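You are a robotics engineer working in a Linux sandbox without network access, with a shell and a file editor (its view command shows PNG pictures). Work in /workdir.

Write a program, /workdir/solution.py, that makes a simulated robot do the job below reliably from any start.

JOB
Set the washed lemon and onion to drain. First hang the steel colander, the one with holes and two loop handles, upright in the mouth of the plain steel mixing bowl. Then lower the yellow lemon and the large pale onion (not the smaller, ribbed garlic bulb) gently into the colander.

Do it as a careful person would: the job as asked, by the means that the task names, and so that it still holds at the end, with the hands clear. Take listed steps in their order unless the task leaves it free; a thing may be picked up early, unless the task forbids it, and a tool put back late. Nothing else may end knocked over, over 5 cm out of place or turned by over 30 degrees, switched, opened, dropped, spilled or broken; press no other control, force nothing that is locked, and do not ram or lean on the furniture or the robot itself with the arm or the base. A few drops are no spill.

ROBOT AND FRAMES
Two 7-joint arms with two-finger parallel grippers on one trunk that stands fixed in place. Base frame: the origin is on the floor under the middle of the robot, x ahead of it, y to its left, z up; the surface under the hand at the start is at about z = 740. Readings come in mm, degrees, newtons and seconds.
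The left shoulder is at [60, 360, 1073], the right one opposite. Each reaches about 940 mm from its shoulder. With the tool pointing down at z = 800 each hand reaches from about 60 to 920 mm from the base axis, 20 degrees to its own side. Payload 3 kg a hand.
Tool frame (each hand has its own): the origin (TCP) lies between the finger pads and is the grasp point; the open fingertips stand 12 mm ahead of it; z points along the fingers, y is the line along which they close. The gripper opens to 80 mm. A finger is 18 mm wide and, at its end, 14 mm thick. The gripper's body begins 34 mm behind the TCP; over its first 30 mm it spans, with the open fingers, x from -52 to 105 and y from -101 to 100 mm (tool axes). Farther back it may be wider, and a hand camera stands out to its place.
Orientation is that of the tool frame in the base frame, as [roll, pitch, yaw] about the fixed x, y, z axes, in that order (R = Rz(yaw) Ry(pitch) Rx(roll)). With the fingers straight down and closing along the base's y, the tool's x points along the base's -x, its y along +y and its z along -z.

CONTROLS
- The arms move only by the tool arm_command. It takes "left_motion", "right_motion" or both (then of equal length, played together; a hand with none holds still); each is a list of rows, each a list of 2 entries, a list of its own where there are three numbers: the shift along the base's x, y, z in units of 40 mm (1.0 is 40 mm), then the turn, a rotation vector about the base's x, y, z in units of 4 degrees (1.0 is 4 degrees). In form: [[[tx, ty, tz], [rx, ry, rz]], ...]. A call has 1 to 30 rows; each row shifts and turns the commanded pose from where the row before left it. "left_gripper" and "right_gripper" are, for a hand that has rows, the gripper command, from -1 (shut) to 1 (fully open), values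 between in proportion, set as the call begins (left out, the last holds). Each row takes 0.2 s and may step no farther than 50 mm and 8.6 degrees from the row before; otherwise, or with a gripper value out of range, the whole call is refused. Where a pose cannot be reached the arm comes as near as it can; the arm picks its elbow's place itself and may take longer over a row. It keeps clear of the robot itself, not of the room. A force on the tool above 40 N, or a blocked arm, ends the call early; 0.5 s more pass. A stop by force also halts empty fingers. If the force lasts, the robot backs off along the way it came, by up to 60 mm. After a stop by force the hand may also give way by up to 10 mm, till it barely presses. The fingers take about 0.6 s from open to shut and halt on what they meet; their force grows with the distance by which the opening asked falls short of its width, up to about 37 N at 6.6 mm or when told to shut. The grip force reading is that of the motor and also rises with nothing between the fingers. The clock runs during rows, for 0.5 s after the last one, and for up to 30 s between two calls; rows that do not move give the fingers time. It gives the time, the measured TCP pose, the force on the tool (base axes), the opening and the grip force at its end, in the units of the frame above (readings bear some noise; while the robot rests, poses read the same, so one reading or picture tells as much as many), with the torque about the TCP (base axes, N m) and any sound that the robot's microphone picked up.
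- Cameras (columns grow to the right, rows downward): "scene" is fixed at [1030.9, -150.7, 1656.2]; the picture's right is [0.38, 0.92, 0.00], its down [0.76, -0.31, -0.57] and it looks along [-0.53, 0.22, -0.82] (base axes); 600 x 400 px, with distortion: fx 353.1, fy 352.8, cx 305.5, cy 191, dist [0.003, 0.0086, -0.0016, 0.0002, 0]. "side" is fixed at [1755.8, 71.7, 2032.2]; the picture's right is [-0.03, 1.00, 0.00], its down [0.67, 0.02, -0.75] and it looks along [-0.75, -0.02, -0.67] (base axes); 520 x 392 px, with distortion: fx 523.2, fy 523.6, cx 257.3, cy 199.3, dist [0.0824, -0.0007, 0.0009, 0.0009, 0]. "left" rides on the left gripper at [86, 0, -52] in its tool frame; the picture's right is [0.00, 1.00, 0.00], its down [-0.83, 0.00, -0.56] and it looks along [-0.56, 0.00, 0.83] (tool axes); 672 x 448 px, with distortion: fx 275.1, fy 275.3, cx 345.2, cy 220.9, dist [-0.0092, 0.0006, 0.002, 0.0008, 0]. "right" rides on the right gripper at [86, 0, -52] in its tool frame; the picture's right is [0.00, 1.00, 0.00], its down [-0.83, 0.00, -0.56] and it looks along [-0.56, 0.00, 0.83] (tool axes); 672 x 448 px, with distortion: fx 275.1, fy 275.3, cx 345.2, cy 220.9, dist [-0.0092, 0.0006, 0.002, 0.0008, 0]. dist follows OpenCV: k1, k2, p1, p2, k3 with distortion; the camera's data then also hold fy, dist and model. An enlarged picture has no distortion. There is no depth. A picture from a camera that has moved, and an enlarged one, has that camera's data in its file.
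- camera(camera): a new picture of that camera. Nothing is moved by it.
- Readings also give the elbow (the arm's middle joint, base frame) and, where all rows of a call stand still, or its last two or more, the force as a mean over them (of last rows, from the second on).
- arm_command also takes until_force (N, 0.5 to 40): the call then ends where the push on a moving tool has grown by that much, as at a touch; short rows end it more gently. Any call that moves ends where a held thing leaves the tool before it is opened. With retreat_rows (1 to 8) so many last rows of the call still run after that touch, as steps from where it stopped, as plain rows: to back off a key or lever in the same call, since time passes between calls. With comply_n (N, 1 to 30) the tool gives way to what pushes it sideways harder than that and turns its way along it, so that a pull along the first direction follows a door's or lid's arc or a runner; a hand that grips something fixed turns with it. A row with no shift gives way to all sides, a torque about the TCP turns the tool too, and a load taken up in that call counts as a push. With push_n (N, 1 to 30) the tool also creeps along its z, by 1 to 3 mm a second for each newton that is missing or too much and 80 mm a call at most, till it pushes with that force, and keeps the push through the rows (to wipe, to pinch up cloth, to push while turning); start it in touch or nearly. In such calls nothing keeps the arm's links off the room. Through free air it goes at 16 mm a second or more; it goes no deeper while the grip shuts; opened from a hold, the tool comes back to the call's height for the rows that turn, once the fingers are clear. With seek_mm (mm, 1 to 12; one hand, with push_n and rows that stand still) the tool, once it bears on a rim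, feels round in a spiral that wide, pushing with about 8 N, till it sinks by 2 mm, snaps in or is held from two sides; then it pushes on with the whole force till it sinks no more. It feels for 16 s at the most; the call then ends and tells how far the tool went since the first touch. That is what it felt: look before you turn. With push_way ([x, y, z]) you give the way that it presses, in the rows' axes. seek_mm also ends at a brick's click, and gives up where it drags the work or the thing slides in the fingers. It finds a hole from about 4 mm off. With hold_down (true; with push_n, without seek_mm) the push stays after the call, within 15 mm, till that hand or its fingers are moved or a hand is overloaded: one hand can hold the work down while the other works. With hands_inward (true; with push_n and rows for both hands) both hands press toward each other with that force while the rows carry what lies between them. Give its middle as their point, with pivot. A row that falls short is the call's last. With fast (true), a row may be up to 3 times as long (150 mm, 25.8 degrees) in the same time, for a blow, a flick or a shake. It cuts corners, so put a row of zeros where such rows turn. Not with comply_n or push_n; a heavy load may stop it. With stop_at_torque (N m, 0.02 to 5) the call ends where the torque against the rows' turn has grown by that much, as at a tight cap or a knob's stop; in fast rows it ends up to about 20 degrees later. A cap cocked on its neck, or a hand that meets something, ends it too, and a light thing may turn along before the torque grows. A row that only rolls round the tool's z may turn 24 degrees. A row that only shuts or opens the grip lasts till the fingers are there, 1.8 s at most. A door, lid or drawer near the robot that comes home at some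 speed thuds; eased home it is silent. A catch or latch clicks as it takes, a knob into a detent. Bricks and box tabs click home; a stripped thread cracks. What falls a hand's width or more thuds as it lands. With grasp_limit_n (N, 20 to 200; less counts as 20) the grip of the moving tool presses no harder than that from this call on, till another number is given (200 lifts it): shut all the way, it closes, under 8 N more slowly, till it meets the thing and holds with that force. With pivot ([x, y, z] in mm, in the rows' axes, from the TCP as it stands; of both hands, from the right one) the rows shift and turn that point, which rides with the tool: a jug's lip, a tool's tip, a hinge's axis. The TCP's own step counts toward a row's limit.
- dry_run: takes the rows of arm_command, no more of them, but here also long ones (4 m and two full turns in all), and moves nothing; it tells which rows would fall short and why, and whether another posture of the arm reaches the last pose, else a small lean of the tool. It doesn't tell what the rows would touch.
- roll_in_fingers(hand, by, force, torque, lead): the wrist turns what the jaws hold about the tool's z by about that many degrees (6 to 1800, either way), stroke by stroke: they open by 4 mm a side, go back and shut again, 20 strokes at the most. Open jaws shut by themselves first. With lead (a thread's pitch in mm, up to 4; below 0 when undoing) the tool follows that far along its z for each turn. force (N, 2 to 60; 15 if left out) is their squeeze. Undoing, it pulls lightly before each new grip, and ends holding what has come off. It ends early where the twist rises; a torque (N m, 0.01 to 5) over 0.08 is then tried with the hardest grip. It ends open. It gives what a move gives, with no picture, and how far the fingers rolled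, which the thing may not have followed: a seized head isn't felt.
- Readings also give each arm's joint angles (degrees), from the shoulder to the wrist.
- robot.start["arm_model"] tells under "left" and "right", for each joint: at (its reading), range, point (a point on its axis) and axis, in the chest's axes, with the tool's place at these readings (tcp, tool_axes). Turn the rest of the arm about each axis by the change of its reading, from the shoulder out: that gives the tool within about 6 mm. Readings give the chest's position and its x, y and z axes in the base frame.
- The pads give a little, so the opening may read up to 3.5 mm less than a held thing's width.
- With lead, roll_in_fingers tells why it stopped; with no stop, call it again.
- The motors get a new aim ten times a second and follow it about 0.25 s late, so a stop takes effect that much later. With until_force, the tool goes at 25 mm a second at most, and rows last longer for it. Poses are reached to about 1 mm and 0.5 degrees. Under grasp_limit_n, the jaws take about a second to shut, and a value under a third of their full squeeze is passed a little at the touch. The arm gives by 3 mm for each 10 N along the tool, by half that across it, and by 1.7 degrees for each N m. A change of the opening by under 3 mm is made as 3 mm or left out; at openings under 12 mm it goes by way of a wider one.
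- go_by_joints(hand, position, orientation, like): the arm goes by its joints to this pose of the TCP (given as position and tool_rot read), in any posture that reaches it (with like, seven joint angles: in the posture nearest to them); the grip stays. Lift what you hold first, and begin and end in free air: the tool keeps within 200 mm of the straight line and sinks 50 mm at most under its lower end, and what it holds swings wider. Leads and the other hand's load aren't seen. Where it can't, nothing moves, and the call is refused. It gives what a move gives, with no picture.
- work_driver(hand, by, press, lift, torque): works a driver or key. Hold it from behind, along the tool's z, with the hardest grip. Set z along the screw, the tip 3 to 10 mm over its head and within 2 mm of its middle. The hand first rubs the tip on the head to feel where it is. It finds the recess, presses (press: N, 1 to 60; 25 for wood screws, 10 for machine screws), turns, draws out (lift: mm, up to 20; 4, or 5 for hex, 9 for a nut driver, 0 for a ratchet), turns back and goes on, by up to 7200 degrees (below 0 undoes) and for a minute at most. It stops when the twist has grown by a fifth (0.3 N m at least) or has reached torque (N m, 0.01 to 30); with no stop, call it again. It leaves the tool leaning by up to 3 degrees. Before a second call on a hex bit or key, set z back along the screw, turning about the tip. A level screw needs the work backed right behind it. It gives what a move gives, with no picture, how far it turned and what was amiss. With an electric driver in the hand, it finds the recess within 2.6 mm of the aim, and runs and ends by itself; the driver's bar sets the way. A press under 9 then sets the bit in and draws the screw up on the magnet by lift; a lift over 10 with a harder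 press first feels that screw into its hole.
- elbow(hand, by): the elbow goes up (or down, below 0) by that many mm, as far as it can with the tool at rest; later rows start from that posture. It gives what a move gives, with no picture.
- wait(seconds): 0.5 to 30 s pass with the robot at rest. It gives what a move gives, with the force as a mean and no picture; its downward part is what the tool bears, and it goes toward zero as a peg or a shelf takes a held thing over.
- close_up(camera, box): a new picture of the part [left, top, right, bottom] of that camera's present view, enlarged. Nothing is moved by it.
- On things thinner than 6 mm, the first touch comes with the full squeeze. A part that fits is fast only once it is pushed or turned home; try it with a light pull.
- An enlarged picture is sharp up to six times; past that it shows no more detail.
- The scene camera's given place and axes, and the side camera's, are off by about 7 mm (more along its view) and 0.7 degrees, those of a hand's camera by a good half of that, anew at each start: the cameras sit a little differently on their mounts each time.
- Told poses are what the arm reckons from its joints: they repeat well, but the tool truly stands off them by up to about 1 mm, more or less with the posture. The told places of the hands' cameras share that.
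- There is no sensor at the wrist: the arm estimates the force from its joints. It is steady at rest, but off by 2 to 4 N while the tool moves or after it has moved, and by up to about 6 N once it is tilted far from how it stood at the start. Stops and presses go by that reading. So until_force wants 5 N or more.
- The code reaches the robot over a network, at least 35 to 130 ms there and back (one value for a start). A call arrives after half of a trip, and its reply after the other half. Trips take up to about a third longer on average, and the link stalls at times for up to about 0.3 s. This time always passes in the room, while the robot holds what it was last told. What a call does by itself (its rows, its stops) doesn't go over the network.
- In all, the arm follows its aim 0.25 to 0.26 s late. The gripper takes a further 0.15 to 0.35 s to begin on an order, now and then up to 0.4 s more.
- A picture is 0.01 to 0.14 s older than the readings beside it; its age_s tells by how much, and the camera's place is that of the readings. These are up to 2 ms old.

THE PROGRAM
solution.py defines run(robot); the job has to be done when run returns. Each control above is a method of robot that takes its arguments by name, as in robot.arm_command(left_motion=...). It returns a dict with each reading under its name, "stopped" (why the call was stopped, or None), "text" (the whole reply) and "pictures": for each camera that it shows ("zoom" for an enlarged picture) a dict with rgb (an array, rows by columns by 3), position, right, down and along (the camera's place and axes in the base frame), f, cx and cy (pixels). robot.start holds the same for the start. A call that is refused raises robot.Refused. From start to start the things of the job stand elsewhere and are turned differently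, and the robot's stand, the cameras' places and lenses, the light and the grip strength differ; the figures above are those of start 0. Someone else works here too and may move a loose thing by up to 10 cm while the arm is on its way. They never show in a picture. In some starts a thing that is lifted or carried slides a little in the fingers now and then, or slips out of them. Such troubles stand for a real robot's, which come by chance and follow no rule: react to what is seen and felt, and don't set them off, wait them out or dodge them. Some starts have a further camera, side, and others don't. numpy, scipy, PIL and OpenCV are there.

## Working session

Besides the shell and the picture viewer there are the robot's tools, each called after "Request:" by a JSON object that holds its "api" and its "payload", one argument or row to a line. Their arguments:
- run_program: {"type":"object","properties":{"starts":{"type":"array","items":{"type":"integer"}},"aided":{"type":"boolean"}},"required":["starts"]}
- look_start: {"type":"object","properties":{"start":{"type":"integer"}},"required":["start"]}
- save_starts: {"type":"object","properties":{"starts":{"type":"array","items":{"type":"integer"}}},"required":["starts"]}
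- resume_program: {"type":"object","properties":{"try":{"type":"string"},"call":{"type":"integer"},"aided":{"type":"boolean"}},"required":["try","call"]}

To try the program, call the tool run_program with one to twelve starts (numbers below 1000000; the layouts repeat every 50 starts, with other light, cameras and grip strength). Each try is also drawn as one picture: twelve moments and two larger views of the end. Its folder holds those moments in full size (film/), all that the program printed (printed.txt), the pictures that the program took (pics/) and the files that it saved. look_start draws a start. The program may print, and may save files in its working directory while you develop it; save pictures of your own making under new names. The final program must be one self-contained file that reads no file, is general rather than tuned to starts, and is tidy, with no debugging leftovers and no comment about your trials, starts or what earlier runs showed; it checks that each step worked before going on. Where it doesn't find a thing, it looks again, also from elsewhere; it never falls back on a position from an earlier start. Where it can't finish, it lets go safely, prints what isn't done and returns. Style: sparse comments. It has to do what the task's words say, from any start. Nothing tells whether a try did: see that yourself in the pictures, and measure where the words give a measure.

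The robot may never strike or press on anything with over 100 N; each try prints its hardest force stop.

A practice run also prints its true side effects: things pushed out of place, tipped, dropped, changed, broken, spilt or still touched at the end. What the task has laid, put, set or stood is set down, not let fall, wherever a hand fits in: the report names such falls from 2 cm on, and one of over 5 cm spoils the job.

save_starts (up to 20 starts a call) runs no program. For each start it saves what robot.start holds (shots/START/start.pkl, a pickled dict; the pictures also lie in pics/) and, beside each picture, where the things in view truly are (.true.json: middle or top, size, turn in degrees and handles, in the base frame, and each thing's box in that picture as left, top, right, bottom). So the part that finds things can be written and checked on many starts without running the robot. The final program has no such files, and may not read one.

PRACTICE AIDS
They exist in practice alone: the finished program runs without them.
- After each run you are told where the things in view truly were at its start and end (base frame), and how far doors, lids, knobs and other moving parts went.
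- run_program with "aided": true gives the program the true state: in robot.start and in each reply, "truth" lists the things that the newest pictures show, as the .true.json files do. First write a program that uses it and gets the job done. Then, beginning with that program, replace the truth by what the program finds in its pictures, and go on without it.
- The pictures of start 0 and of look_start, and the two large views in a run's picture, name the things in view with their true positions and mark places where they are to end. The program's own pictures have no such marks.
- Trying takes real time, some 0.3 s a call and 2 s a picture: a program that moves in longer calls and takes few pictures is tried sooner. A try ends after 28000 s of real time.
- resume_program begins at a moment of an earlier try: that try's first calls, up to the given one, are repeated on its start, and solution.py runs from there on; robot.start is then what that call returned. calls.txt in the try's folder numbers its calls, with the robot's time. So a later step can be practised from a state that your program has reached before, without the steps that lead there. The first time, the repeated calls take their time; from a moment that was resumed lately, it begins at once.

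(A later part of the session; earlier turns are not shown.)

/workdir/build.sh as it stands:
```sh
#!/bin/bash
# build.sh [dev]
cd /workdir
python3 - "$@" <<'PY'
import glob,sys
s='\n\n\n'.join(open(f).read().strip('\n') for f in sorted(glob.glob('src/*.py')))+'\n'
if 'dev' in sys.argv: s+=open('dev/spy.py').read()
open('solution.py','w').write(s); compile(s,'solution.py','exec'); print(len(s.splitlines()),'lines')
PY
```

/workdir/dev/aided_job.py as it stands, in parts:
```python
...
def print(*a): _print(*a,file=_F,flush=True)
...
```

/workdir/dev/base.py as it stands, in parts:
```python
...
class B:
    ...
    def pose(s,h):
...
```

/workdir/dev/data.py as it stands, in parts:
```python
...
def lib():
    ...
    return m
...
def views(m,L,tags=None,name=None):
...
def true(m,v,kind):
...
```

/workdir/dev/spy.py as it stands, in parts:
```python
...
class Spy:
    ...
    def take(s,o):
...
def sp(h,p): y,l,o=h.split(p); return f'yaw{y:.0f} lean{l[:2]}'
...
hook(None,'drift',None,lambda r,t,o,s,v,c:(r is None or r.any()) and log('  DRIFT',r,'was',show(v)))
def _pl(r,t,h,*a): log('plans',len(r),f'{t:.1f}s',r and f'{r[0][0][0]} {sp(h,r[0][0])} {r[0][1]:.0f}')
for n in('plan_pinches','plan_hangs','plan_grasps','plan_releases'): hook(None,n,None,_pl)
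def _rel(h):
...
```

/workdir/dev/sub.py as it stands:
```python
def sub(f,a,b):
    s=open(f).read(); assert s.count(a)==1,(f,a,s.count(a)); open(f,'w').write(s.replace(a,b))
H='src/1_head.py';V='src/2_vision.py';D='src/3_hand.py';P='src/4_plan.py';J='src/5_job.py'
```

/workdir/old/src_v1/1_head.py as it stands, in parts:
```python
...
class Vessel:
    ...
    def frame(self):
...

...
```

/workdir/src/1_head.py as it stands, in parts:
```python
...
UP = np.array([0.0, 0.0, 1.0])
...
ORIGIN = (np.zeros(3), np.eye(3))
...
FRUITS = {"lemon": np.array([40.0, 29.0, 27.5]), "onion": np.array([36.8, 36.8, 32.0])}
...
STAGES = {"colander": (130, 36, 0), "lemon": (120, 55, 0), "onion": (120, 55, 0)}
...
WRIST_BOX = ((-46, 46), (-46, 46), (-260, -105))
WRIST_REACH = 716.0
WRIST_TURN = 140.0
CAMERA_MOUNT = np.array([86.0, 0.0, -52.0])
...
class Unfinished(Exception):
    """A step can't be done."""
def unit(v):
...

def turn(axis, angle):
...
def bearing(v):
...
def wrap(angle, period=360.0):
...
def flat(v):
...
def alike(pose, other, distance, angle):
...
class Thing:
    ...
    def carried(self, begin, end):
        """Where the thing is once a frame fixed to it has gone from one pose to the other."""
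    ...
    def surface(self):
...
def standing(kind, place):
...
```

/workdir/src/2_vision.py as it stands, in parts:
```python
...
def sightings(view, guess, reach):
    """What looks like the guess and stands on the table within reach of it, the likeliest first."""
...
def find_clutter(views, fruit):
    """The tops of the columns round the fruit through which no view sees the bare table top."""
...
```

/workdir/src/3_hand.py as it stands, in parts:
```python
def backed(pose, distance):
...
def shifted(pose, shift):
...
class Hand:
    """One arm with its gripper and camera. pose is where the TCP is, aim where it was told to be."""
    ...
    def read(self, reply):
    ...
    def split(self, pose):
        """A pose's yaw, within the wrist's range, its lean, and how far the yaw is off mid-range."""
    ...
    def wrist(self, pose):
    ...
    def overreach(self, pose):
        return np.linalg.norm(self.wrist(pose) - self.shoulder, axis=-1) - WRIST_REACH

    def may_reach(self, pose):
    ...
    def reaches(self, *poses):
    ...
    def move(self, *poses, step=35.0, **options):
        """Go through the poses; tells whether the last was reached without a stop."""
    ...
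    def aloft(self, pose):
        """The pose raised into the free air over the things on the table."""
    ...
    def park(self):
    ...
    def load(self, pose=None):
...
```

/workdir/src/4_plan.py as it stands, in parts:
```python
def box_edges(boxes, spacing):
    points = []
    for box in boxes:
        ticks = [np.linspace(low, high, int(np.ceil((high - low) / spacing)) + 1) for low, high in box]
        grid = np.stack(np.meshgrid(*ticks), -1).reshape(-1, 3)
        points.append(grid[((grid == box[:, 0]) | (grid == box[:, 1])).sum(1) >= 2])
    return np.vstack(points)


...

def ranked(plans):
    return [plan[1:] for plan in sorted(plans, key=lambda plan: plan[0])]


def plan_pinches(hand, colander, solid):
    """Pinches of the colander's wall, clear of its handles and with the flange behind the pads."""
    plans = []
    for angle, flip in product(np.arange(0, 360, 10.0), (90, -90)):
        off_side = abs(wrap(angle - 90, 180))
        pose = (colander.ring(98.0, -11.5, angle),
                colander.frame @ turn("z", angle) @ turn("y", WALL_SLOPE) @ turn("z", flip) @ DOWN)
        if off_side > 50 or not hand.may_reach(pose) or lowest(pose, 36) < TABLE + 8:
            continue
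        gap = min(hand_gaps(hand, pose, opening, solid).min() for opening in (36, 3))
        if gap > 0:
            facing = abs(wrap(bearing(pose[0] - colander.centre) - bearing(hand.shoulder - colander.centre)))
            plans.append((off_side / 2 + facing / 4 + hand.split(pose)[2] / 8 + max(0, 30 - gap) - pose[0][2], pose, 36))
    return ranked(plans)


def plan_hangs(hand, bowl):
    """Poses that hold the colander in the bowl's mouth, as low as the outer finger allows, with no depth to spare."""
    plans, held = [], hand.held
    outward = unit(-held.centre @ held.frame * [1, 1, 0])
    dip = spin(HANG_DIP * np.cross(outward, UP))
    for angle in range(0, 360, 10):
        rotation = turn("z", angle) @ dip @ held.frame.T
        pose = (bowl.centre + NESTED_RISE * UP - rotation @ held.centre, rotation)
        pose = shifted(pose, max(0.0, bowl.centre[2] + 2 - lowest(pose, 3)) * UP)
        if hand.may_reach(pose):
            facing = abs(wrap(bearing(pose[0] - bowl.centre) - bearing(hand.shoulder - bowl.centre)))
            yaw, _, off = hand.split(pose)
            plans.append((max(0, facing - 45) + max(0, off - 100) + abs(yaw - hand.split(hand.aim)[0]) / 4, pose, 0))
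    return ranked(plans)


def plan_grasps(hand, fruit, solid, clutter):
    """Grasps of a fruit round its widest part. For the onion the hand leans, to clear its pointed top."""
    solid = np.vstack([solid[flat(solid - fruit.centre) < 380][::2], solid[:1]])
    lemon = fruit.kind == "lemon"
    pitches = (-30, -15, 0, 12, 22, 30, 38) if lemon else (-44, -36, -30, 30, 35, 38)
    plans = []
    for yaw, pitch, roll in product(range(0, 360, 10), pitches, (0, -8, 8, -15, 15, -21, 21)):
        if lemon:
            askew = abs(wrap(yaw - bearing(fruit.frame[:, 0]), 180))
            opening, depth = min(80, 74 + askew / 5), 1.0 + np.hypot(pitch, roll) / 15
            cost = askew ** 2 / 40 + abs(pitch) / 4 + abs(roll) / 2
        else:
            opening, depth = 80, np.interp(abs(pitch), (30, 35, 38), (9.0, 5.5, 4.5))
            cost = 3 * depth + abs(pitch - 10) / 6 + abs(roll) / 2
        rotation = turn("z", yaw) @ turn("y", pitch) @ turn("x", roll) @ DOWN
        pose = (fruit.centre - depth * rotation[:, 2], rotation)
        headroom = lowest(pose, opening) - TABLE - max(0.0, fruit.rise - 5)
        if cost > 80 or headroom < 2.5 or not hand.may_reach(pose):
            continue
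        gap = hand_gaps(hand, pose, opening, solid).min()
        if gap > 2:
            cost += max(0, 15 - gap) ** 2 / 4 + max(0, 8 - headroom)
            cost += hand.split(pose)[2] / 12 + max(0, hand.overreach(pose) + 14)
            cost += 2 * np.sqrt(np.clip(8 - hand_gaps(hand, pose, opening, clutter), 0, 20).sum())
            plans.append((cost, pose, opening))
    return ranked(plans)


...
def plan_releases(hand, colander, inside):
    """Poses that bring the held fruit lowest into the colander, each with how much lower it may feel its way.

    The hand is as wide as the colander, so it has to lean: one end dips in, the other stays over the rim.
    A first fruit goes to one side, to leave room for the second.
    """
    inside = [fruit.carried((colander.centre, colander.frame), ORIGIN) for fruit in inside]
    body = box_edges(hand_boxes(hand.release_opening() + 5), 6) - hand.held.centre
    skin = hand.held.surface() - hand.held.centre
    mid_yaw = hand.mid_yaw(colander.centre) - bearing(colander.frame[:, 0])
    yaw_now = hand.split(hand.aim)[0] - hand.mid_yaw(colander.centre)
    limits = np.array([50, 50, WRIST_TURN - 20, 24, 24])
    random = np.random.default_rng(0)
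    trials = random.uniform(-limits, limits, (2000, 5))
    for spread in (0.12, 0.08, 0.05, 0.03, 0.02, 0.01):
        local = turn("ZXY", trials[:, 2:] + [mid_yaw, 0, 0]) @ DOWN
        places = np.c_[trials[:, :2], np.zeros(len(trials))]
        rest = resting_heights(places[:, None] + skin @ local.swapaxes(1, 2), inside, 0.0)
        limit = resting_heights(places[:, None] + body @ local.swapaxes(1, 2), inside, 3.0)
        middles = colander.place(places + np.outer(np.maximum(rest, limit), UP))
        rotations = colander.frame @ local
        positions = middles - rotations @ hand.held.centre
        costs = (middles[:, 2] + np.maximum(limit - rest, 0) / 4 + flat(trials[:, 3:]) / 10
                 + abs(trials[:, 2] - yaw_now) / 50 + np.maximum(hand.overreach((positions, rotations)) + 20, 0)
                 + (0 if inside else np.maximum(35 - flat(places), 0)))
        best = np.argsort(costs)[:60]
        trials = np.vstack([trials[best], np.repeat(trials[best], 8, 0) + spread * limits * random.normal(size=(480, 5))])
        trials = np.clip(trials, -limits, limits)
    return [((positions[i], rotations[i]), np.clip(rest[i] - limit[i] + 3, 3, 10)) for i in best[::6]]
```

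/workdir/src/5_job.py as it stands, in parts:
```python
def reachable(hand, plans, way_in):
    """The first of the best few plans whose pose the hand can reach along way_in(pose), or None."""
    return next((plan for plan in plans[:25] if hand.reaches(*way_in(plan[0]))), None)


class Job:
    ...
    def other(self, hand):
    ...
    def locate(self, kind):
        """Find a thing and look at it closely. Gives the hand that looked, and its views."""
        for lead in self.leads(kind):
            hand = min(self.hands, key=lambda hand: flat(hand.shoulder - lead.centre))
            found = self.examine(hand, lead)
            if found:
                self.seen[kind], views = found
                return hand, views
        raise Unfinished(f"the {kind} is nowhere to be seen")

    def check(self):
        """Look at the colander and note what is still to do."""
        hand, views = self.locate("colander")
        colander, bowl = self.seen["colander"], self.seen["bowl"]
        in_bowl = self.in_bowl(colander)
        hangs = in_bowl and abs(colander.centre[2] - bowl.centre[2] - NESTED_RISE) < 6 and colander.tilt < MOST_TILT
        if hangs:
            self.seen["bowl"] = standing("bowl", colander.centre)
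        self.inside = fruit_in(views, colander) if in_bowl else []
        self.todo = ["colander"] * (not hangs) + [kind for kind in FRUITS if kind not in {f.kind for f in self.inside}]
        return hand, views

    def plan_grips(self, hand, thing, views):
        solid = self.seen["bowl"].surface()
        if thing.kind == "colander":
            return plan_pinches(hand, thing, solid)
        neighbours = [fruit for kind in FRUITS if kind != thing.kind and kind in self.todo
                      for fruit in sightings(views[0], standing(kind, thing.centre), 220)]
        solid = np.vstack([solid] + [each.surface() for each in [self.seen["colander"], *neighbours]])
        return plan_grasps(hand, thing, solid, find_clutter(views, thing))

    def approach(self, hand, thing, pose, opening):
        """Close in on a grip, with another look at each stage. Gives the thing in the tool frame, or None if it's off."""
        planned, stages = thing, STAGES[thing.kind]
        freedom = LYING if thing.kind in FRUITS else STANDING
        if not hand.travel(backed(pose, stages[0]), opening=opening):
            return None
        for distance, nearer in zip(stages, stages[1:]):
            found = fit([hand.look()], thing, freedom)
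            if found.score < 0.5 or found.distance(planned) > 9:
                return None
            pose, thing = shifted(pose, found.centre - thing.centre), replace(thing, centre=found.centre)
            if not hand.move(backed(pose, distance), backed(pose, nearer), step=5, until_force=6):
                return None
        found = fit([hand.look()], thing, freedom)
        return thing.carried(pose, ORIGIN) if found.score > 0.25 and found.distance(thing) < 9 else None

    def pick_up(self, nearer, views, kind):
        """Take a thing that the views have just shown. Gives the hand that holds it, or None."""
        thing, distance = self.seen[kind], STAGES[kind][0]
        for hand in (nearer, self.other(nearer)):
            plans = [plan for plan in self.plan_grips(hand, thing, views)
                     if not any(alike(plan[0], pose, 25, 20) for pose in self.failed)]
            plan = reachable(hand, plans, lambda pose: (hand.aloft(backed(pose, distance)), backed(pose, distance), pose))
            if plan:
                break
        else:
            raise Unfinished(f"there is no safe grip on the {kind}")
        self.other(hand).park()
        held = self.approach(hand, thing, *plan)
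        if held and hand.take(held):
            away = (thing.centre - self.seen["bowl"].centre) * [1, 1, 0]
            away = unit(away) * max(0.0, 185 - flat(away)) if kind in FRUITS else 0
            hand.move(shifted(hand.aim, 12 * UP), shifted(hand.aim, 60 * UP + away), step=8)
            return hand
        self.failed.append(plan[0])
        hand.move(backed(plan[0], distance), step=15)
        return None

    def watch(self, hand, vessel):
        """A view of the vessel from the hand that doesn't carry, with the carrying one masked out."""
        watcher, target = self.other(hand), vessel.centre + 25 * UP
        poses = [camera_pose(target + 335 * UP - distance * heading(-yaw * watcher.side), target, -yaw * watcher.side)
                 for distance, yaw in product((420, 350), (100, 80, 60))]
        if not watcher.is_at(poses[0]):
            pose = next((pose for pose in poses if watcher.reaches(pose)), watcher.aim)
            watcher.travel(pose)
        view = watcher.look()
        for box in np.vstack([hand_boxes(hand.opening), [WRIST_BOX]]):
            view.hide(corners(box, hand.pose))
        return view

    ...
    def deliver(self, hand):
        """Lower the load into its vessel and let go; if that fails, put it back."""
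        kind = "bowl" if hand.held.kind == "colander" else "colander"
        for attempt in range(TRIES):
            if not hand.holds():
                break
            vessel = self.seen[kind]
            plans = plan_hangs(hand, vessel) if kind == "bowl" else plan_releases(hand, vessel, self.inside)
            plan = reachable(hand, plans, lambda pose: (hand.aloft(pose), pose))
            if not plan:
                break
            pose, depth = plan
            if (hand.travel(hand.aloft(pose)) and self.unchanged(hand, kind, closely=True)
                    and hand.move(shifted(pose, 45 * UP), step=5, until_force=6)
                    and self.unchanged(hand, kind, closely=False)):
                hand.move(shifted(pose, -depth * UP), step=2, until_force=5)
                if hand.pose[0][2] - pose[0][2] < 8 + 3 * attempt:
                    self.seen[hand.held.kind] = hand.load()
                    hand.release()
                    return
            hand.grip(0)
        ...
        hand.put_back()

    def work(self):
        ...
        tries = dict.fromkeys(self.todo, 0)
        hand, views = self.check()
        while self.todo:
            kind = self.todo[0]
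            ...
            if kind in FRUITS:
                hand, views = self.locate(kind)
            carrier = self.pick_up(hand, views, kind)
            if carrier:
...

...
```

```bash
cd /workdir && python3 - <<'EOF'
import sys; sys.path.insert(0,'dev')
from sub import *
sub(H,"WRIST_REACH = 716.0\n","WRIST_RANGE = (235.0, 716.0)\n")
sub(D,'''        return np.linalg.norm(self.wrist(pose) - self.shoulder, axis=-1) - WRIST_REACH
''','''        """By how much the wrist would be too near to the shoulder or too far from it."""
        distance = np.linalg.norm(self.wrist(pose) - self.shoulder, axis=-1)
        return np.maximum(WRIST_RANGE[0] - distance, distance - WRIST_RANGE[1])
''')
sub(P,'''def ranked(plans):
    return [plan[1:] for plan in sorted(plans, key=lambda plan: plan[0])]


def plan_pinches(hand, colander, solid):
    """Pinches of the colander's wall, clear of its handles and with the flange behind the pads."""
    plans = []
''','''def plan_pinches(hand, colander, bowl):
    """Pinches of the colander's wall, clear of its handles and with the flange behind the pads."""
    plans, solid = [], bowl.surface()
''')
sub(P,'''        if gap > 0:
            facing = abs(wrap(bearing(pose[0] - colander.centre) - bearing(hand.shoulder - colander.centre)))
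            plans.append((off_side / 2 + facing / 4 + hand.split(pose)[2] / 8 + max(0, 30 - gap) - pose[0][2], pose, 36))
    return ranked(plans)


def plan_hangs(hand, bowl):
    """Poses that hold the colander in the bowl's mouth, as low as the outer finger allows, with no depth to spare."""
    plans, held = [], hand.held
''','''        hangs = plan_hangs(hand, colander.carried(pose, ORIGIN), pose, bowl)
        if gap > 0 and hangs:
            cost = off_side / 2 + max(0, 30 - gap) - pose[0][2] + strain(hand, pose) + hangs[0].cost / 2
            plans.append(Plan(cost, pose, opening=36))
    return sorted(plans)


def plan_hangs(hand, held, start, bowl):
    """Poses that hold the colander in the bowl's mouth, as low as the outer finger allows."""
    plans = []
''')
sub(P,'''            facing = abs(wrap(bearing(pose[0] - bowl.centre) - bearing(hand.shoulder - bowl.centre)))
            yaw, _, off = hand.split(pose)
            plans.append((max(0, facing - 45) + max(0, off - 100) + abs(yaw - hand.split(hand.aim)[0]) / 4, pose, 0))
    return ranked(plans)
''','''            plans.append(Plan(strain(hand, pose) + abs(hand.split(pose)[0] - hand.split(start)[0]) / 4, pose))
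    return sorted(plans)
''')
sub(P,'''            plans.append((cost, pose, opening))
    return ranked(plans)
''','''            plans.append(Plan(cost, pose, opening=opening))
    return sorted(plans)
''')
sub(P,'''    """Poses that bring the held fruit lowest into the colander, each with how much lower it may feel its way.
''','''    """Poses that bring the held fruit lowest into the colander.
''')
sub(P,'''    return [((positions[i], rotations[i]), np.clip(rest[i] - limit[i] + 3, 3, 10)) for i in best[::6]]''',
'''    return [Plan(costs[i], (positions[i], rotations[i]), depth=np.clip(rest[i] - limit[i] + 3, 3, 10)) for i in best[::6]]''')
sub(P,'''def box_edges(''','''@dataclass(order=True)
class Plan:
    """A pose for a hand, with the opening for a grip or, for a release, how much lower it may feel its way."""
    cost: float
    pose: tuple = field(compare=False)
    opening: float = 0.0
    depth: float = 0.0


def strain(hand, pose):
    """A cost for coming near the ends of the arm's reach or of the wrist's turn."""
    off = hand.split(pose)[2]
    return max(0, hand.overreach(pose) + 60) / 3 + off / 12 + max(0, off - 110)


def box_edges(''')
sub(J,"hand.reaches(*way_in(plan[0]))","hand.reaches(*way_in(plan.pose))")
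s=open(J).read()
a=s.index('    def plan_grips('); b=s.index('    def approach(')
s=s[:a]+'''    def plan_grips(self, thing, views):
        """For each hand, its grips on the thing that haven't failed before."""
        if thing.kind == "colander":
            plans = [plan_pinches(hand, thing, self.seen["bowl"]) for hand in self.hands]
        else:
            neighbours = [fruit for kind in self.todo if kind != thing.kind
                          for fruit in sightings(views[0], standing(kind, thing.centre), 220)]
            solid = np.vstack([each.surface() for each in [self.seen["bowl"], self.seen["colander"], *neighbours]])
            plans = [plan_grasps(hand, thing, solid, find_clutter(views, thing)) for hand in self.hands]
        return {hand: [plan for plan in own if not any(alike(plan.pose, pose, 25, 20) for pose in self.failed)]
                for hand, own in zip(self.hands, plans)}

'''+s[b:]
a=s.index('    def pick_up('); b=s.index('    def watch(')
s=s[:a]+'''    def pick_up(self, thing, views):
        """Take a thing that the views have just shown. Gives the hand that holds it, or None."""
        plans, distance = self.plan_grips(thing, views), STAGES[thing.kind][0]
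        for hand in sorted(filter(plans.get, plans), key=lambda hand: (not hand.camera.calibrated, plans[hand][0])):
            self.other(hand).park()
            plan = reachable(hand, plans[hand], lambda pose: (hand.aloft(backed(pose, distance)), backed(pose, distance), pose))
            if plan:
                break
        else:
            raise Unfinished(f"there is no safe grip on the {thing.kind}")
        held = self.approach(hand, thing, plan.pose, plan.opening)
        if held and hand.take(held):
            away = (thing.centre - self.seen["bowl"].centre) * [1, 1, 0]
            away = unit(away) * max(0.0, 185 - flat(away)) if thing.kind in FRUITS else 0
            hand.move(shifted(hand.aim, 12 * UP), shifted(hand.aim, 60 * UP + away), step=8)
            return hand
        self.failed.append(plan.pose)
        hand.move(backed(plan.pose, distance), step=15)
        return None

'''+s[b:]
open(J,'w').write(s)
sub(J,'''            plans = plan_hangs(hand, vessel) if kind == "bowl" else plan_releases(hand, vessel, self.inside)
''','''            plans = (plan_hangs(hand, hand.held, hand.aim, vessel) if kind == "bowl"
                     else plan_releases(hand, vessel, self.inside))
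''')
sub(J,"            pose, depth = plan\n","            pose = plan.pose\n")
sub(J,"shifted(pose, -depth * UP)","shifted(pose, -plan.depth * UP)")
sub(J,"shifted(pose, 45 * UP), step=5, until_force=6)","shifted(pose, 45 * UP), step=5, until_force=8)")
sub(J,"backed(pose, nearer), step=5, until_force=6)","backed(pose, nearer), step=5, until_force=7)")
sub(J,'''        """Find a thing and look at it closely. Gives the hand that looked, and its views."""''','''        """Find a thing and look at it closely. Gives the views."""''')
sub(J,"                return hand, views\n        raise","                return views\n        raise")
sub(J,'''        hand, views = self.locate("colander")''','''        views = self.locate("colander")''')
sub(J,"        return hand, views\n","        return views\n")
sub(J,"        hand, views = self.check()\n        while","        views = self.check()\n        while")
sub(J,"                hand, views = self.locate(kind)\n            carrier = self.pick_up(hand, views, kind)","                views = self.locate(kind)\n            carrier = self.pick_up(self.seen[kind], views)")
sub(J,"                hand, views = self.check()","                views = self.check()")
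sub('dev/spy.py',"""f'{r[0][0][0]} {sp(h,r[0][0])} {r[0][1]:.0f}')""","""f'{h.name} c{r[0].cost:.0f} {r[0].pose[0]} {sp(h,r[0].pose)}')""")
sub('dev/spy.py',"'plan_pinches','plan_hangs',","'plan_pinches',")
EOF
cat > dev/t_pinch.py <<'EOF'
import sys; sys.path.insert(0,'dev')
from data import *
m=lib()
for n in range(30):
    S=pickle.load(open(f'shots/{n}/start.pkl','rb')); T={}
    for f in glob.glob(f'shots/{n}/**/*.true.json',recursive=True):
        j=json.load(open(f)); T.update({t['name']:t for t in (j if isinstance(j,list) else j['things'])})
    v=types.SimpleNamespace(T=T); rb=types.SimpleNamespace(start=S)
    c,b=true(m,v,'colander'),true(m,v,'bowl'); out=f"{n:2} c{c.centre[:2]} {m.bearing(c.frame[:,0]):4.0f} b{b.centre[:2]}"; t=time.time()
    for s in('left','right'):
        h=m.Hand(rb,s); P=m.plan_pinches(h,c,b)
        if P:
            p=P[0]; g=m.plan_hangs(h,c.carried(p.pose,m.ORIGIN),p.pose,b)[0]
            out+=f" | {s[0]} n{len(P)} c{p.cost+840:3.0f} at{m.bearing(p.pose[0]-c.centre):4.0f} off{h.split(p.pose)[2]:3.0f} o{h.overreach(p.pose):4.0f} hang{m.bearing(g.pose[0]-b.centre):4.0f} off{h.split(g.pose)[2]:3.0f} o{h.overreach(g.pose):4.0f}"
    print(out,f'{time.time()-t:.1f}s')
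EOF
python3 dev/t_pinch.py
```

```text
 0 c[470. 200.]   90 b[ 417. -159.] | l n22 c  3 at  -0 off 28 o-228 hang  -0 off  4 o -90 | r n24 c  8 at 180 off 16 o-181 hang 140 off 38 o -61 0.4s
 1 c[570. 200.]   90 b[ 522. -141.] | l n30 c  3 at 180 off 24 o -84 hang 180 off  9 o-204 | r n19 c  2 at 180 off  9 o-131 hang 180 off 14 o -74 0.4s
 2 c[470. 200.]   90 b[ 457. -225.] | l n22 c  7 at  -0 off 28 o-228 hang  20 off 23 o -53 | r n24 c  9 at 180 off 16 o-181 hang 130 off 37 o -68 0.3s
 3 c[419. 234.]  -95 b[ 455. -106.] | l n17 c  4 at  -5 off 34 o-197 hang  -0 off  2 o -99 | r n26 c  3 at 175 off 27 o-158 hang 170 off  7 o -61 0.4s
 4 c[520. 200.]   90 b[ 504. -224.] | l n30 c  9 at  -0 off 29 o-180 hang  40 off 40 o -65 | r n20 c  5 at 180 off 12 o-158 hang 150 off 12 o -64 0.4s
 5 c[397. 173.]   91 b[ 422. -157.] | l n18 c  2 at   1 off 21 o-191 hang  -0 off  3 o -88 | r n28 c  2 at   1 off  5 o -85 hang  -0 off 21 o-213 0.4s
 6 c[509. 163.]   84 b[ 590. -120.] | l n30 c  9 at-176 off 11 o -53 hang 180 off  3 o-180 | r n23 c  2 at 174 off 18 o-182 hang 170 off  4 o-156 0.4s
 7 c[470. 200.]   90 b[ 462. -171.] | l n22 c  4 at  -0 off 28 o-228 hang  10 off 11 o -68 | r n24 c  6 at 180 off 16 o-181 hang 150 off 22 o -61 0.4s
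 8 c[570. 150.]   90 b[ 528. -342.] | l n30 c  4 at 180 off 18 o-106 hang 160 off  4 o -62 | r n19 c  6 at 180 off  6 o-172 hang 140 off  7 o -58 0.3s
 9 c[520. 250.]   90 b[493. -88.] | l n32 c  3 at  -0 off 34 o-191 hang  -0 off  5 o -82 | r n18 c  2 at 180 off 14 o-114 hang 180 off  6 o -83 0.4s
10 c[520. 150.]   90 b[ 478. -134.] | l n30 c  2 at 180 off 15 o -64 hang 180 off 12 o-233 | r n22 c  3 at 180 off 10 o-200 hang 170 off  2 o -58 0.4s
11 c[412. 134.]   80 b[ 469. -155.] | l n20 c  4 at -10 off 27 o-230 hang  -0 off  0 o -56 | r n29 c  2 at -10 off 12 o-124 hang -10 off 15 o-234 0.4s
12 c[419. 186.]   89 b[ 426. -183.] | l n19 c  3 at  -1 off 25 o-209 hang  -0 off  4 o -66 | r n28 c  2 at  -1 off  6 o -64 hang  -0 off 24 o-207 0.4s
13 c[520. 250.]   90 b[ 481. -215.] | l n32 c  8 at  -0 off 34 o-191 hang  30 off 31 o -65 | r n18 c  7 at 180 off 14 o-114 hang 140 off 26 o -71 0.4s
14 c[429. 237.]  -88 b[ 430. -196.] | l n17 c  4 at   2 off 29 o-202 hang  -0 off  5 o -54 | r n22 c 10 at-178 off 18 o-168 hang 130 off 43 o -66 0.3s
15 c[468. 313.]  176 b[ 540. -120.] | l n33 c  7 at  86 off 34 o-106 hang  80 off 73 o-191 | r n20 c 12 at -94 off 76 o-136 hang-100 off108 o-147 0.4s
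16 c[411. 259.]   77 b[ 402. -308.] | l n17 c 12 at -13 off 43 o-185 hang  40 off 50 o -72 | r n27 c  9 at -23 off 31 o -62 hang -20 off 23 o-145 0.3s
17 c[520. 200.]   90 b[ 468. -180.] | l n30 c  5 at  -0 off 29 o-180 hang  10 off 11 o -57 | r n20 c  6 at 180 off 12 o-158 hang 150 off 20 o -60 0.4s
18 c[402. 191.]   90 b[ 490. -120.] | l n19 c  2 at  -0 off 24 o-191 hang  -0 off  3 o -64 | r n28 c  2 at  -0 off  6 o -70 hang  -0 off 21 o-191 0.4s
19 c[420. 200.]   90 b[ 370. -195.] | l n19 c  3 at  -0 off 26 o-205 hang  -0 off  9 o -94 | r n27 c  4 at  -0 off  6 o -52 hang  -0 off 23 o-151 0.3s
20 c[423. 165.]   87 b[ 471. -219.] | l n20 c  8 at  -3 off 25 o-222 hang  30 off 32 o -69 | r n28 c  2 at  -3 off  6 o -80 hang  -0 off 30 o-240 0.4s
21 c[485. 407.]   84 b[ 467. -165.] | l n25 c  7 at  -6 off 55 o-236 hang  -0 off  1 o -51 | r n4 c 32 at-156 off  4 o -33 hang 150 off 22 o -69 0.3s
22 c[469. 233.]   -4 b[ 471. -139.] | l n35 c  8 at  86 off 45 o -97 hang  80 off 78 o-234 | r n26 c 12 at -94 off100 o-198 hang -90 off 62 o -98 0.5s
23 c[409. 273.]  100 b[ 401. -111.] | l n18 c  3 at  10 off 26 o-171 hang  10 off 11 o-153 | r n21 c  8 at-170 off 13 o-158 hang 150 off 34 o -65 0.3s
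24 c[430. 146.]   90 b[ 433. -229.] | l n20 c  5 at  -0 off 20 o-233 hang  20 off 25 o -67 | r n28 c  2 at  -0 off  2 o -84 hang  -0 off 29 o-201 0.3s
25 c[478.  34.]  168 b[ 484. -257.] | l n40 c  9 at  78 off 61 o-164 hang  80 off 85 o-143 | r n41 c 11 at  78 off 75 o-107 hang  80 off101 o-182 0.6s
26 c[491.  65.]  180 b[ 459. -186.] | l n39 c 10 at  90 off 70 o-137 hang  90 off 93 o-229 | r n40 c 11 at  90 off 84 o -91 hang  90 off101 o-181 0.6s
27 c[471. 121.]   83 b[ 478. -245.] | l n31 c 10 at  -7 off 26 o-194 hang  40 off 43 o -69 | r n28 c  2 at  -7 off  5 o -83 hang -10 off 24 o-235 0.4s
28 c[451. 161.]   88 b[ 463. -129.] | l n21 c  3 at  -2 off 25 o-232 hang  -0 off  1 o -78 | r n28 c  2 at  -2 off  4 o -62 hang  -0 off 20 o-219 0.4s
29 c[470. 150.]   90 b[ 454. -246.] | l n29 c  7 at  -0 off 23 o-213 hang  30 off 34 o -62 | r n28 c  4 at  -0 off  0 o -52 hang  -0 off 32 o-217 0.4s
```

```bash
cd /workdir && ./build.sh dev
```

```text
1133 lines
```

Request:
{"api": "run_program", "payload": {
  "starts": [13,16,17,18,19,20,21,22,23,24,25,26],
  "aided": true
}}

```text
start 13: the program ran to its end; ended at 258 s after 145 calls; force stops 0; side effects: none; picture: runs/014_start13/film.png
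truly, at the start (base frame, mm): colander middle [520.0, 250.0, 796.0], turned 90.0 degrees; mixing bowl top [481.0, -215.0, 744.0], turned -77.0 degrees; lemon middle [556.0, 6.0, 768.0], turned 103.0 degrees; onion middle [816.0, -188.0, 779.0], turned 50.0 degrees; steel mixing bowl middle [481.0, -215.0, 795.0], turned -77.0 degrees; tomato middle [682.0, -374.0, 788.0]; piece of mozzarella middle [770.0, 409.0, 754.0], turned 71.0 degrees; piece of mozzarella middle [723.0, 459.0, 754.0], turned 114.0 degrees; basil leaf middle [754.0, 441.0, 752.0], turned 140.0 degrees; plain pizza base middle [790.0, 170.0, 750.0], turned 80.0 degrees; pizza pan middle [790.0, 170.0, 747.0], turned 0.0 degrees
truly, at the end (base frame, mm): colander middle [481.0, -215.0, 808.0], turned 120.0 degrees; mixing bowl top [481.0, -215.0, 744.0], turned -77.0 degrees; lemon middle [462.0, -240.0, 798.0], turned -175.0 degrees; onion middle [491.0, -185.0, 814.0], turned -30.0 degrees; steel mixing bowl middle [481.0, -215.0, 795.0], turned -77.0 degrees
The colander hangs in the bowl, with the lemon and the onion in it.

start 16: the program ran to its end; ended at 231 s after 130 calls; force stops 0; side effects: none; picture: runs/014_start16/film.png
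truly, at the start (base frame, mm): colander middle [411.0, 259.0, 796.0], turned 77.0 degrees; mixing bowl top [402.0, -308.0, 744.0], turned -86.0 degrees; lemon middle [813.0, -192.0, 768.0], turned 102.0 degrees; onion middle [640.0, -144.0, 779.0], turned 39.0 degrees; steel mixing bowl middle [402.0, -308.0, 795.0], turned -86.0 degrees; tomato middle [632.0, -424.0, 788.0]; wooden spoon middle [740.0, -326.0, 747.0], turned 0.0 degrees; piece of mozzarella middle [673.0, 409.0, 754.0], turned 114.0 degrees; piece of mozzarella middle [720.0, 359.0, 754.0], turned 71.0 degrees; basil leaf middle [704.0, 391.0, 752.0], turned 140.0 degrees; mushroom middle [737.0, -434.0, 782.0], turned 37.0 degrees; piece of mozzarella middle [734.0, 427.0, 754.0], turned 160.0 degrees; piece of mozzarella middle [694.0, 475.0, 754.0], turned 167.0 degrees; margherita pizza middle [740.0, 425.0, 750.0], turned 40.0 degrees; basil leaf middle [764.0, 405.0, 752.0], turned 50.0 degrees; plain pizza base middle [740.0, 120.0, 750.0], turned 80.0 degrees
truly, at the end (base frame, mm): colander middle [402.0, -307.0, 808.0], turned 78.0 degrees; mixing bowl top [402.0, -308.0, 744.0], turned -86.0 degrees; lemon middle [370.0, -294.0, 797.0], turned 47.0 degrees; onion middle [424.0, -334.0, 815.0], turned 56.0 degrees; steel mixing bowl middle [402.0, -308.0, 795.0], turned -86.0 degrees; tomato middle [632.0, -424.0, 788.0]; tomato middle [638.0, -520.0, 788.0]
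truly, parts that move: dial turns from 0 (shut) to 355 (open) degrees: 0 at the start, 0 to 0 on the way, 0 at the end
The colander hangs in the bowl, with the lemon and the onion in it.

start 17: the program ran to its end; ended at 221 s after 130 calls; force stops 0; side effects: none; picture: runs/014_start17/film.png
truly, at the start (base frame, mm): colander middle [520.0, 200.0, 796.0], turned 90.0 degrees; mixing bowl top [468.0, -180.0, 744.0], turned 109.0 degrees; lemon middle [736.0, -108.0, 768.0], turned -85.0 degrees; onion middle [860.0, -131.0, 779.0], turned 53.0 degrees; steel mixing bowl middle [468.0, -180.0, 795.0], turned 109.0 degrees; tomato middle [682.0, -424.0, 788.0]
truly, at the end (base frame, mm): colander middle [468.0, -180.0, 808.0], turned 100.0 degrees; mixing bowl top [468.0, -180.0, 744.0], turned 109.0 degrees; lemon middle [436.0, -170.0, 798.0], turned -129.0 degrees; onion middle [488.0, -207.0, 815.0], turned -8.0 degrees; steel mixing bowl middle [468.0, -180.0, 795.0], turned 109.0 degrees
truly, parts that move: dial turns from 0 (shut) to 355 (open) degrees: 0 at the start, 0 to 0 on the way, 0 at the end
The colander hangs in the bowl, with the lemon and the onion in it.

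start 18: the program ran to its end; ended at 232 s after 129 calls; force stops 0; side effects: none; picture: runs/014_start18/film.png
truly, at the start (base frame, mm): colander middle [402.0, 191.0, 796.0], turned 90.0 degrees; mixing bowl top [490.0, -120.0, 744.0], turned 0.0 degrees; lemon middle [783.0, -120.0, 768.0], turned 122.0 degrees; onion middle [678.0, -235.0, 779.0], turned -37.0 degrees; steel mixing bowl middle [490.0, -120.0, 795.0], turned 0.0 degrees; tomato middle [632.0, -424.0, 788.0]; mushroom middle [737.0, -434.0, 782.0], turned 37.0 degrees; tomato middle [638.0, -520.0, 788.0]; wooden spoon middle [740.0, -326.0, 747.0], turned 0.0 degrees
truly, at the end (base frame, mm): colander middle [489.0, -120.0, 808.0], turned 89.0 degrees; mixing bowl top [490.0, -120.0, 744.0], turned 0.0 degrees; lemon middle [456.0, -127.0, 797.0], turned 89.0 degrees; onion middle [521.0, -107.0, 816.0], turned 67.0 degrees; tomato middle [632.0, -424.0, 788.0]; tomato middle [638.0, -520.0, 788.0]
truly, parts that move: dial turns from 0 (shut) to 355 (open) degrees: 0 at the start, 0 to 0 on the way, 0 at the end
The colander hangs in the bowl, with the lemon and the onion in it.

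start 19: the program ran to its end; ended at 229 s after 129 calls; force stops 0; side effects: none; picture: runs/014_start19/film.png
truly, at the start (base frame, mm): colander middle [420.0, 200.0, 796.0], turned 90.0 degrees; mixing bowl top [370.0, -195.0, 744.0], turned 158.0 degrees; lemon middle [781.0, -93.0, 768.0], turned -89.0 degrees; onion middle [707.0, -225.0, 779.0], turned 92.0 degrees; steel mixing bowl middle [370.0, -195.0, 795.0], turned 158.0 degrees; piece of mozzarella middle [623.0, 409.0, 754.0], turned 114.0 degrees; piece of mozzarella middle [670.0, 359.0, 754.0], turned 71.0 degrees; basil leaf middle [654.0, 391.0, 752.0], turned 140.0 degrees; plain pizza base middle [690.0, 120.0, 750.0], turned 80.0 degrees; pizza pan middle [690.0, 120.0, 747.0], turned 0.0 degrees; piece of mozzarella middle [684.0, 427.0, 754.0], turned 160.0 degrees; piece of mozzarella middle [644.0, 475.0, 754.0], turned 167.0 degrees; margherita pizza middle [690.0, 425.0, 750.0], turned 40.0 degrees; basil leaf middle [714.0, 405.0, 752.0], turned 50.0 degrees; pizza pan middle [690.0, 425.0, 747.0], turned 0.0 degrees; tomato middle [582.0, -424.0, 788.0]
truly, at the end (base frame, mm): colander middle [369.0, -195.0, 808.0], turned 90.0 degrees; mixing bowl top [370.0, -195.0, 744.0], turned 159.0 degrees; lemon middle [333.0, -210.0, 800.0], turned -95.0 degrees; onion middle [397.0, -184.0, 815.0], turned 83.0 degrees; tomato middle [582.0, -424.0, 788.0]; steel mixing bowl middle [370.0, -195.0, 795.0], turned 159.0 degrees; tomato middle [588.0, -520.0, 788.0]; piece of mozzarella middle [623.0, 409.0, 754.0], turned 114.0 degrees
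truly, parts that move: dial turns from 0 (shut) to 355 (open) degrees: 0 at the start, 0 to 0 on the way, 0 at the end
The colander hangs in the bowl, with the lemon and the onion in it.

start 20: the program ran to its end; ended at 238 s after 130 calls; force stops 0; side effects: none; picture: runs/014_start20/film.png
truly, at the start (base frame, mm): colander middle [423.0, 165.0, 796.0], turned 87.0 degrees; mixing bowl top [471.0, -219.0, 744.0], turned 90.0 degrees; lemon middle [732.0, -127.0, 768.0], turned -82.0 degrees; onion middle [841.0, -228.0, 779.0], turned -89.0 degrees; steel mixing bowl middle [471.0, -219.0, 795.0], turned 90.0 degrees; piece of mozzarella middle [720.0, 359.0, 754.0], turned 71.0 degrees; plain pizza base middle [740.0, 120.0, 750.0], turned 80.0 degrees; pizza pan middle [740.0, 120.0, 747.0], turned 0.0 degrees; piece of mozzarella middle [673.0, 409.0, 754.0], turned 114.0 degrees; basil leaf middle [704.0, 391.0, 752.0], turned 140.0 degrees; piece of mozzarella middle [788.0, 379.0, 754.0], turned 54.0 degrees; piece of mozzarella middle [734.0, 427.0, 754.0], turned 160.0 degrees; basil leaf middle [764.0, 405.0, 752.0], turned 50.0 degrees; margherita pizza middle [740.0, 425.0, 750.0], turned 40.0 degrees; pizza pan middle [740.0, 425.0, 747.0], turned 0.0 degrees; piece of mozzarella middle [694.0, 475.0, 754.0], turned 167.0 degrees
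truly, at the end (base frame, mm): colander middle [471.0, -219.0, 808.0], turned 80.0 degrees; mixing bowl top [471.0, -219.0, 744.0], turned 90.0 degrees; lemon middle [433.0, -225.0, 800.0], turned -104.0 degrees; onion middle [494.0, -195.0, 813.0], turned -35.0 degrees; steel mixing bowl middle [471.0, -219.0, 795.0], turned 90.0 degrees; tomato middle [632.0, -424.0, 788.0]; tomato middle [638.0, -520.0, 788.0]
The colander hangs in the bowl, with the lemon and the onion in it.

start 21: the program ran to its end; ended at 221 s after 130 calls; force stops 0; side effects: none; picture: runs/014_start21/film.png
truly, at the start (base frame, mm): colander middle [485.0, 407.0, 796.0], turned 84.0 degrees; lemon middle [725.0, -54.0, 768.0], turned 8.0 degrees; onion middle [881.0, -68.0, 779.0], turned -15.0 degrees; steel mixing bowl middle [467.0, -165.0, 795.0], turned -72.0 degrees; tomato middle [682.0, -374.0, 788.0]; wooden spoon middle [790.0, -276.0, 747.0], turned 0.0 degrees
truly, at the end (base frame, mm): colander middle [467.0, -165.0, 808.0], turned 90.0 degrees; lemon middle [442.0, -142.0, 798.0], turned 11.0 degrees; onion middle [461.0, -196.0, 812.0], turned 18.0 degrees; steel mixing bowl middle [467.0, -165.0, 795.0], turned -72.0 degrees
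truly, parts that move: dial turns from 0 (shut) to 355 (open) degrees: 0 at the start, 0 to 0 on the way, 0 at the end
The colander hangs in the bowl, with the lemon and the onion in it.

start 22: the program ran to its end; ended at 226 s after 129 calls; force stops 0; side effects: none; picture: runs/014_start22/film.png
truly, at the start (base frame, mm): colander middle [469.0, 233.0, 796.0], turned -4.0 degrees; mixing bowl top [471.0, -139.0, 744.0], turned -110.0 degrees; lemon middle [861.0, -89.0, 768.0], turned 75.0 degrees; onion middle [840.0, -200.0, 779.0], turned -25.0 degrees; steel mixing bowl middle [471.0, -139.0, 795.0], turned -110.0 degrees
truly, at the end (base frame, mm): colander middle [471.0, -139.0, 808.0], turned -9.0 degrees; mixing bowl top [471.0, -139.0, 744.0], turned -110.0 degrees; lemon middle [495.0, -169.0, 800.0], turned 50.0 degrees; onion middle [439.0, -137.0, 810.0], turned 64.0 degrees; steel mixing bowl middle [471.0, -139.0, 795.0], turned -110.0 degrees
truly, parts that move: dial turns from 0 (shut) to 355 (open) degrees: 0 at the start, 0 to 0 on the way, 0 at the end
The colander hangs in the bowl, with the lemon and the onion in it.

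start 23: the program ran to its end; ended at 227 s after 131 calls; force stops 0; side effects: none; picture: runs/014_start23/film.png
truly, at the start (base frame, mm): colander middle [409.0, 273.0, 796.0], turned 100.0 degrees; mixing bowl top [401.0, -111.0, 744.0], turned -91.0 degrees; lemon middle [654.0, -66.0, 768.0], turned -117.0 degrees; onion middle [805.0, -156.0, 779.0], turned -113.0 degrees; steel mixing bowl middle [401.0, -111.0, 795.0], turned -91.0 degrees; piece of mozzarella middle [673.0, 459.0, 754.0], turned 114.0 degrees; piece of mozzarella middle [720.0, 409.0, 754.0], turned 71.0 degrees; basil leaf middle [704.0, 441.0, 752.0], turned 140.0 degrees; plain pizza base middle [740.0, 170.0, 750.0], turned 80.0 degrees; pizza pan middle [740.0, 170.0, 747.0], turned 0.0 degrees; piece of mozzarella middle [734.0, 477.0, 754.0], turned 160.0 degrees; piece of mozzarella middle [694.0, 525.0, 754.0], turned 167.0 degrees; margherita pizza middle [740.0, 475.0, 750.0], turned 40.0 degrees; basil leaf middle [764.0, 455.0, 752.0], turned 50.0 degrees; tomato middle [632.0, -374.0, 788.0]; pizza pan middle [740.0, 475.0, 747.0], turned 0.0 degrees
truly, at the end (base frame, mm): colander middle [400.0, -111.0, 808.0], turned 100.0 degrees; mixing bowl top [401.0, -111.0, 744.0], turned -91.0 degrees; lemon middle [369.0, -89.0, 800.0], turned -149.0 degrees; onion middle [406.0, -141.0, 812.0], turned -74.0 degrees; tomato middle [632.0, -374.0, 788.0]; tomato middle [638.0, -470.0, 788.0]
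truly, parts that move: dial turns from 0 (shut) to 355 (open) degrees: 0 at the start, 0 to 0 on the way, 0 at the end
The colander hangs in the bowl, with the lemon and the onion in it.

start 24: the program ran to its end; ended at 268 s after 146 calls; force stops 0; side effects: none; picture: runs/014_start24/film.png
truly, at the start (base frame, mm): colander middle [430.0, 146.0, 796.0], turned 90.0 degrees; mixing bowl top [433.0, -229.0, 744.0], turned 170.0 degrees; lemon middle [682.0, -263.0, 768.0], turned 79.0 degrees; onion middle [816.0, -243.0, 779.0], turned -27.0 degrees; steel mixing bowl middle [433.0, -229.0, 795.0], turned 170.0 degrees; tomato middle [632.0, -474.0, 788.0]; plain pizza base middle [740.0, 70.0, 750.0], turned 80.0 degrees; pizza pan middle [740.0, 70.0, 747.0], turned 0.0 degrees
truly, at the end (base frame, mm): colander middle [433.0, -229.0, 808.0], turned 90.0 degrees; mixing bowl top [433.0, -229.0, 744.0], turned 170.0 degrees; lemon middle [400.0, -214.0, 796.0], turned 64.0 degrees; onion middle [447.0, -257.0, 812.0], turned 38.0 degrees; steel mixing bowl middle [433.0, -229.0, 795.0], turned 170.0 degrees; tomato middle [632.0, -474.0, 788.0]; tomato middle [638.0, -570.0, 788.0]
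truly, parts that move: dial turns from 0 (shut) to 355 (open) degrees: 0 at the start, 0 to 0 on the way, 0 at the end
The colander hangs in the bowl, with the lemon and the onion in it.

start 25: the program ran to its end; ended at 229 s after 129 calls; force stops 0; side effects: none; picture: runs/014_start25/film.png
truly, at the start (base frame, mm): colander middle [478.0, 34.0, 796.0], turned 168.0 degrees; mixing bowl top [484.0, -257.0, 744.0], turned 164.0 degrees; lemon middle [707.0, -131.0, 768.0], turned -111.0 degrees; onion middle [862.0, -203.0, 779.0], turned 150.0 degrees; steel mixing bowl middle [484.0, -257.0, 795.0], turned 164.0 degrees; tomato middle [682.0, -424.0, 788.0]; plain pizza base middle [790.0, 120.0, 750.0], turned 80.0 degrees; pizza pan middle [790.0, 120.0, 747.0], turned 0.0 degrees
truly, at the end (base frame, mm): colander middle [483.0, -258.0, 808.0], turned 170.0 degrees; mixing bowl top [484.0, -257.0, 744.0], turned 164.0 degrees; lemon middle [476.0, -294.0, 798.0], turned -176.0 degrees; onion middle [496.0, -231.0, 813.0], turned 125.0 degrees; steel mixing bowl middle [484.0, -257.0, 795.0], turned 164.0 degrees
The colander hangs in the bowl, with the lemon and the onion in it.

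start 26: the program ran to its end; ended at 233 s after 130 calls; force stops 0; side effects: none; picture: runs/014_start26/film.png
truly, at the start (base frame, mm): colander middle [491.0, 65.0, 796.0], turned 180.0 degrees; mixing bowl top [459.0, -186.0, 744.0], turned -95.0 degrees; lemon middle [873.0, -142.0, 768.0], turned -68.0 degrees; onion middle [860.0, -287.0, 779.0], turned -7.0 degrees; tomato middle [682.0, -474.0, 788.0]; steel mixing bowl middle [459.0, -186.0, 795.0], turned -95.0 degrees; tomato middle [688.0, -570.0, 788.0]; mushroom middle [787.0, -484.0, 782.0], turned 37.0 degrees; wooden spoon middle [790.0, -376.0, 747.0], turned 0.0 degrees; cherry tomato middle [800.0, -520.0, 776.0], turned 30.0 degrees; wooden board middle [790.0, -525.0, 751.0], turned 0.0 degrees; mushroom middle [788.0, -600.0, 781.0], turned 38.0 degrees
truly, at the end (base frame, mm): colander middle [459.0, -186.0, 808.0], turned 176.0 degrees; mixing bowl top [459.0, -186.0, 744.0], turned -94.0 degrees; lemon middle [496.0, -181.0, 798.0], turned -83.0 degrees; onion middle [434.0, -168.0, 811.0], turned -84.0 degrees; steel mixing bowl middle [459.0, -186.0, 795.0], turned -94.0 degrees
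truly, parts that move: dial turns from 0 (shut) to 355 (open) degrees: 0 at the start, 0 to 0 on the way, 0 at the end
The colander hangs in the bowl, with the lemon and the onion in it.
```

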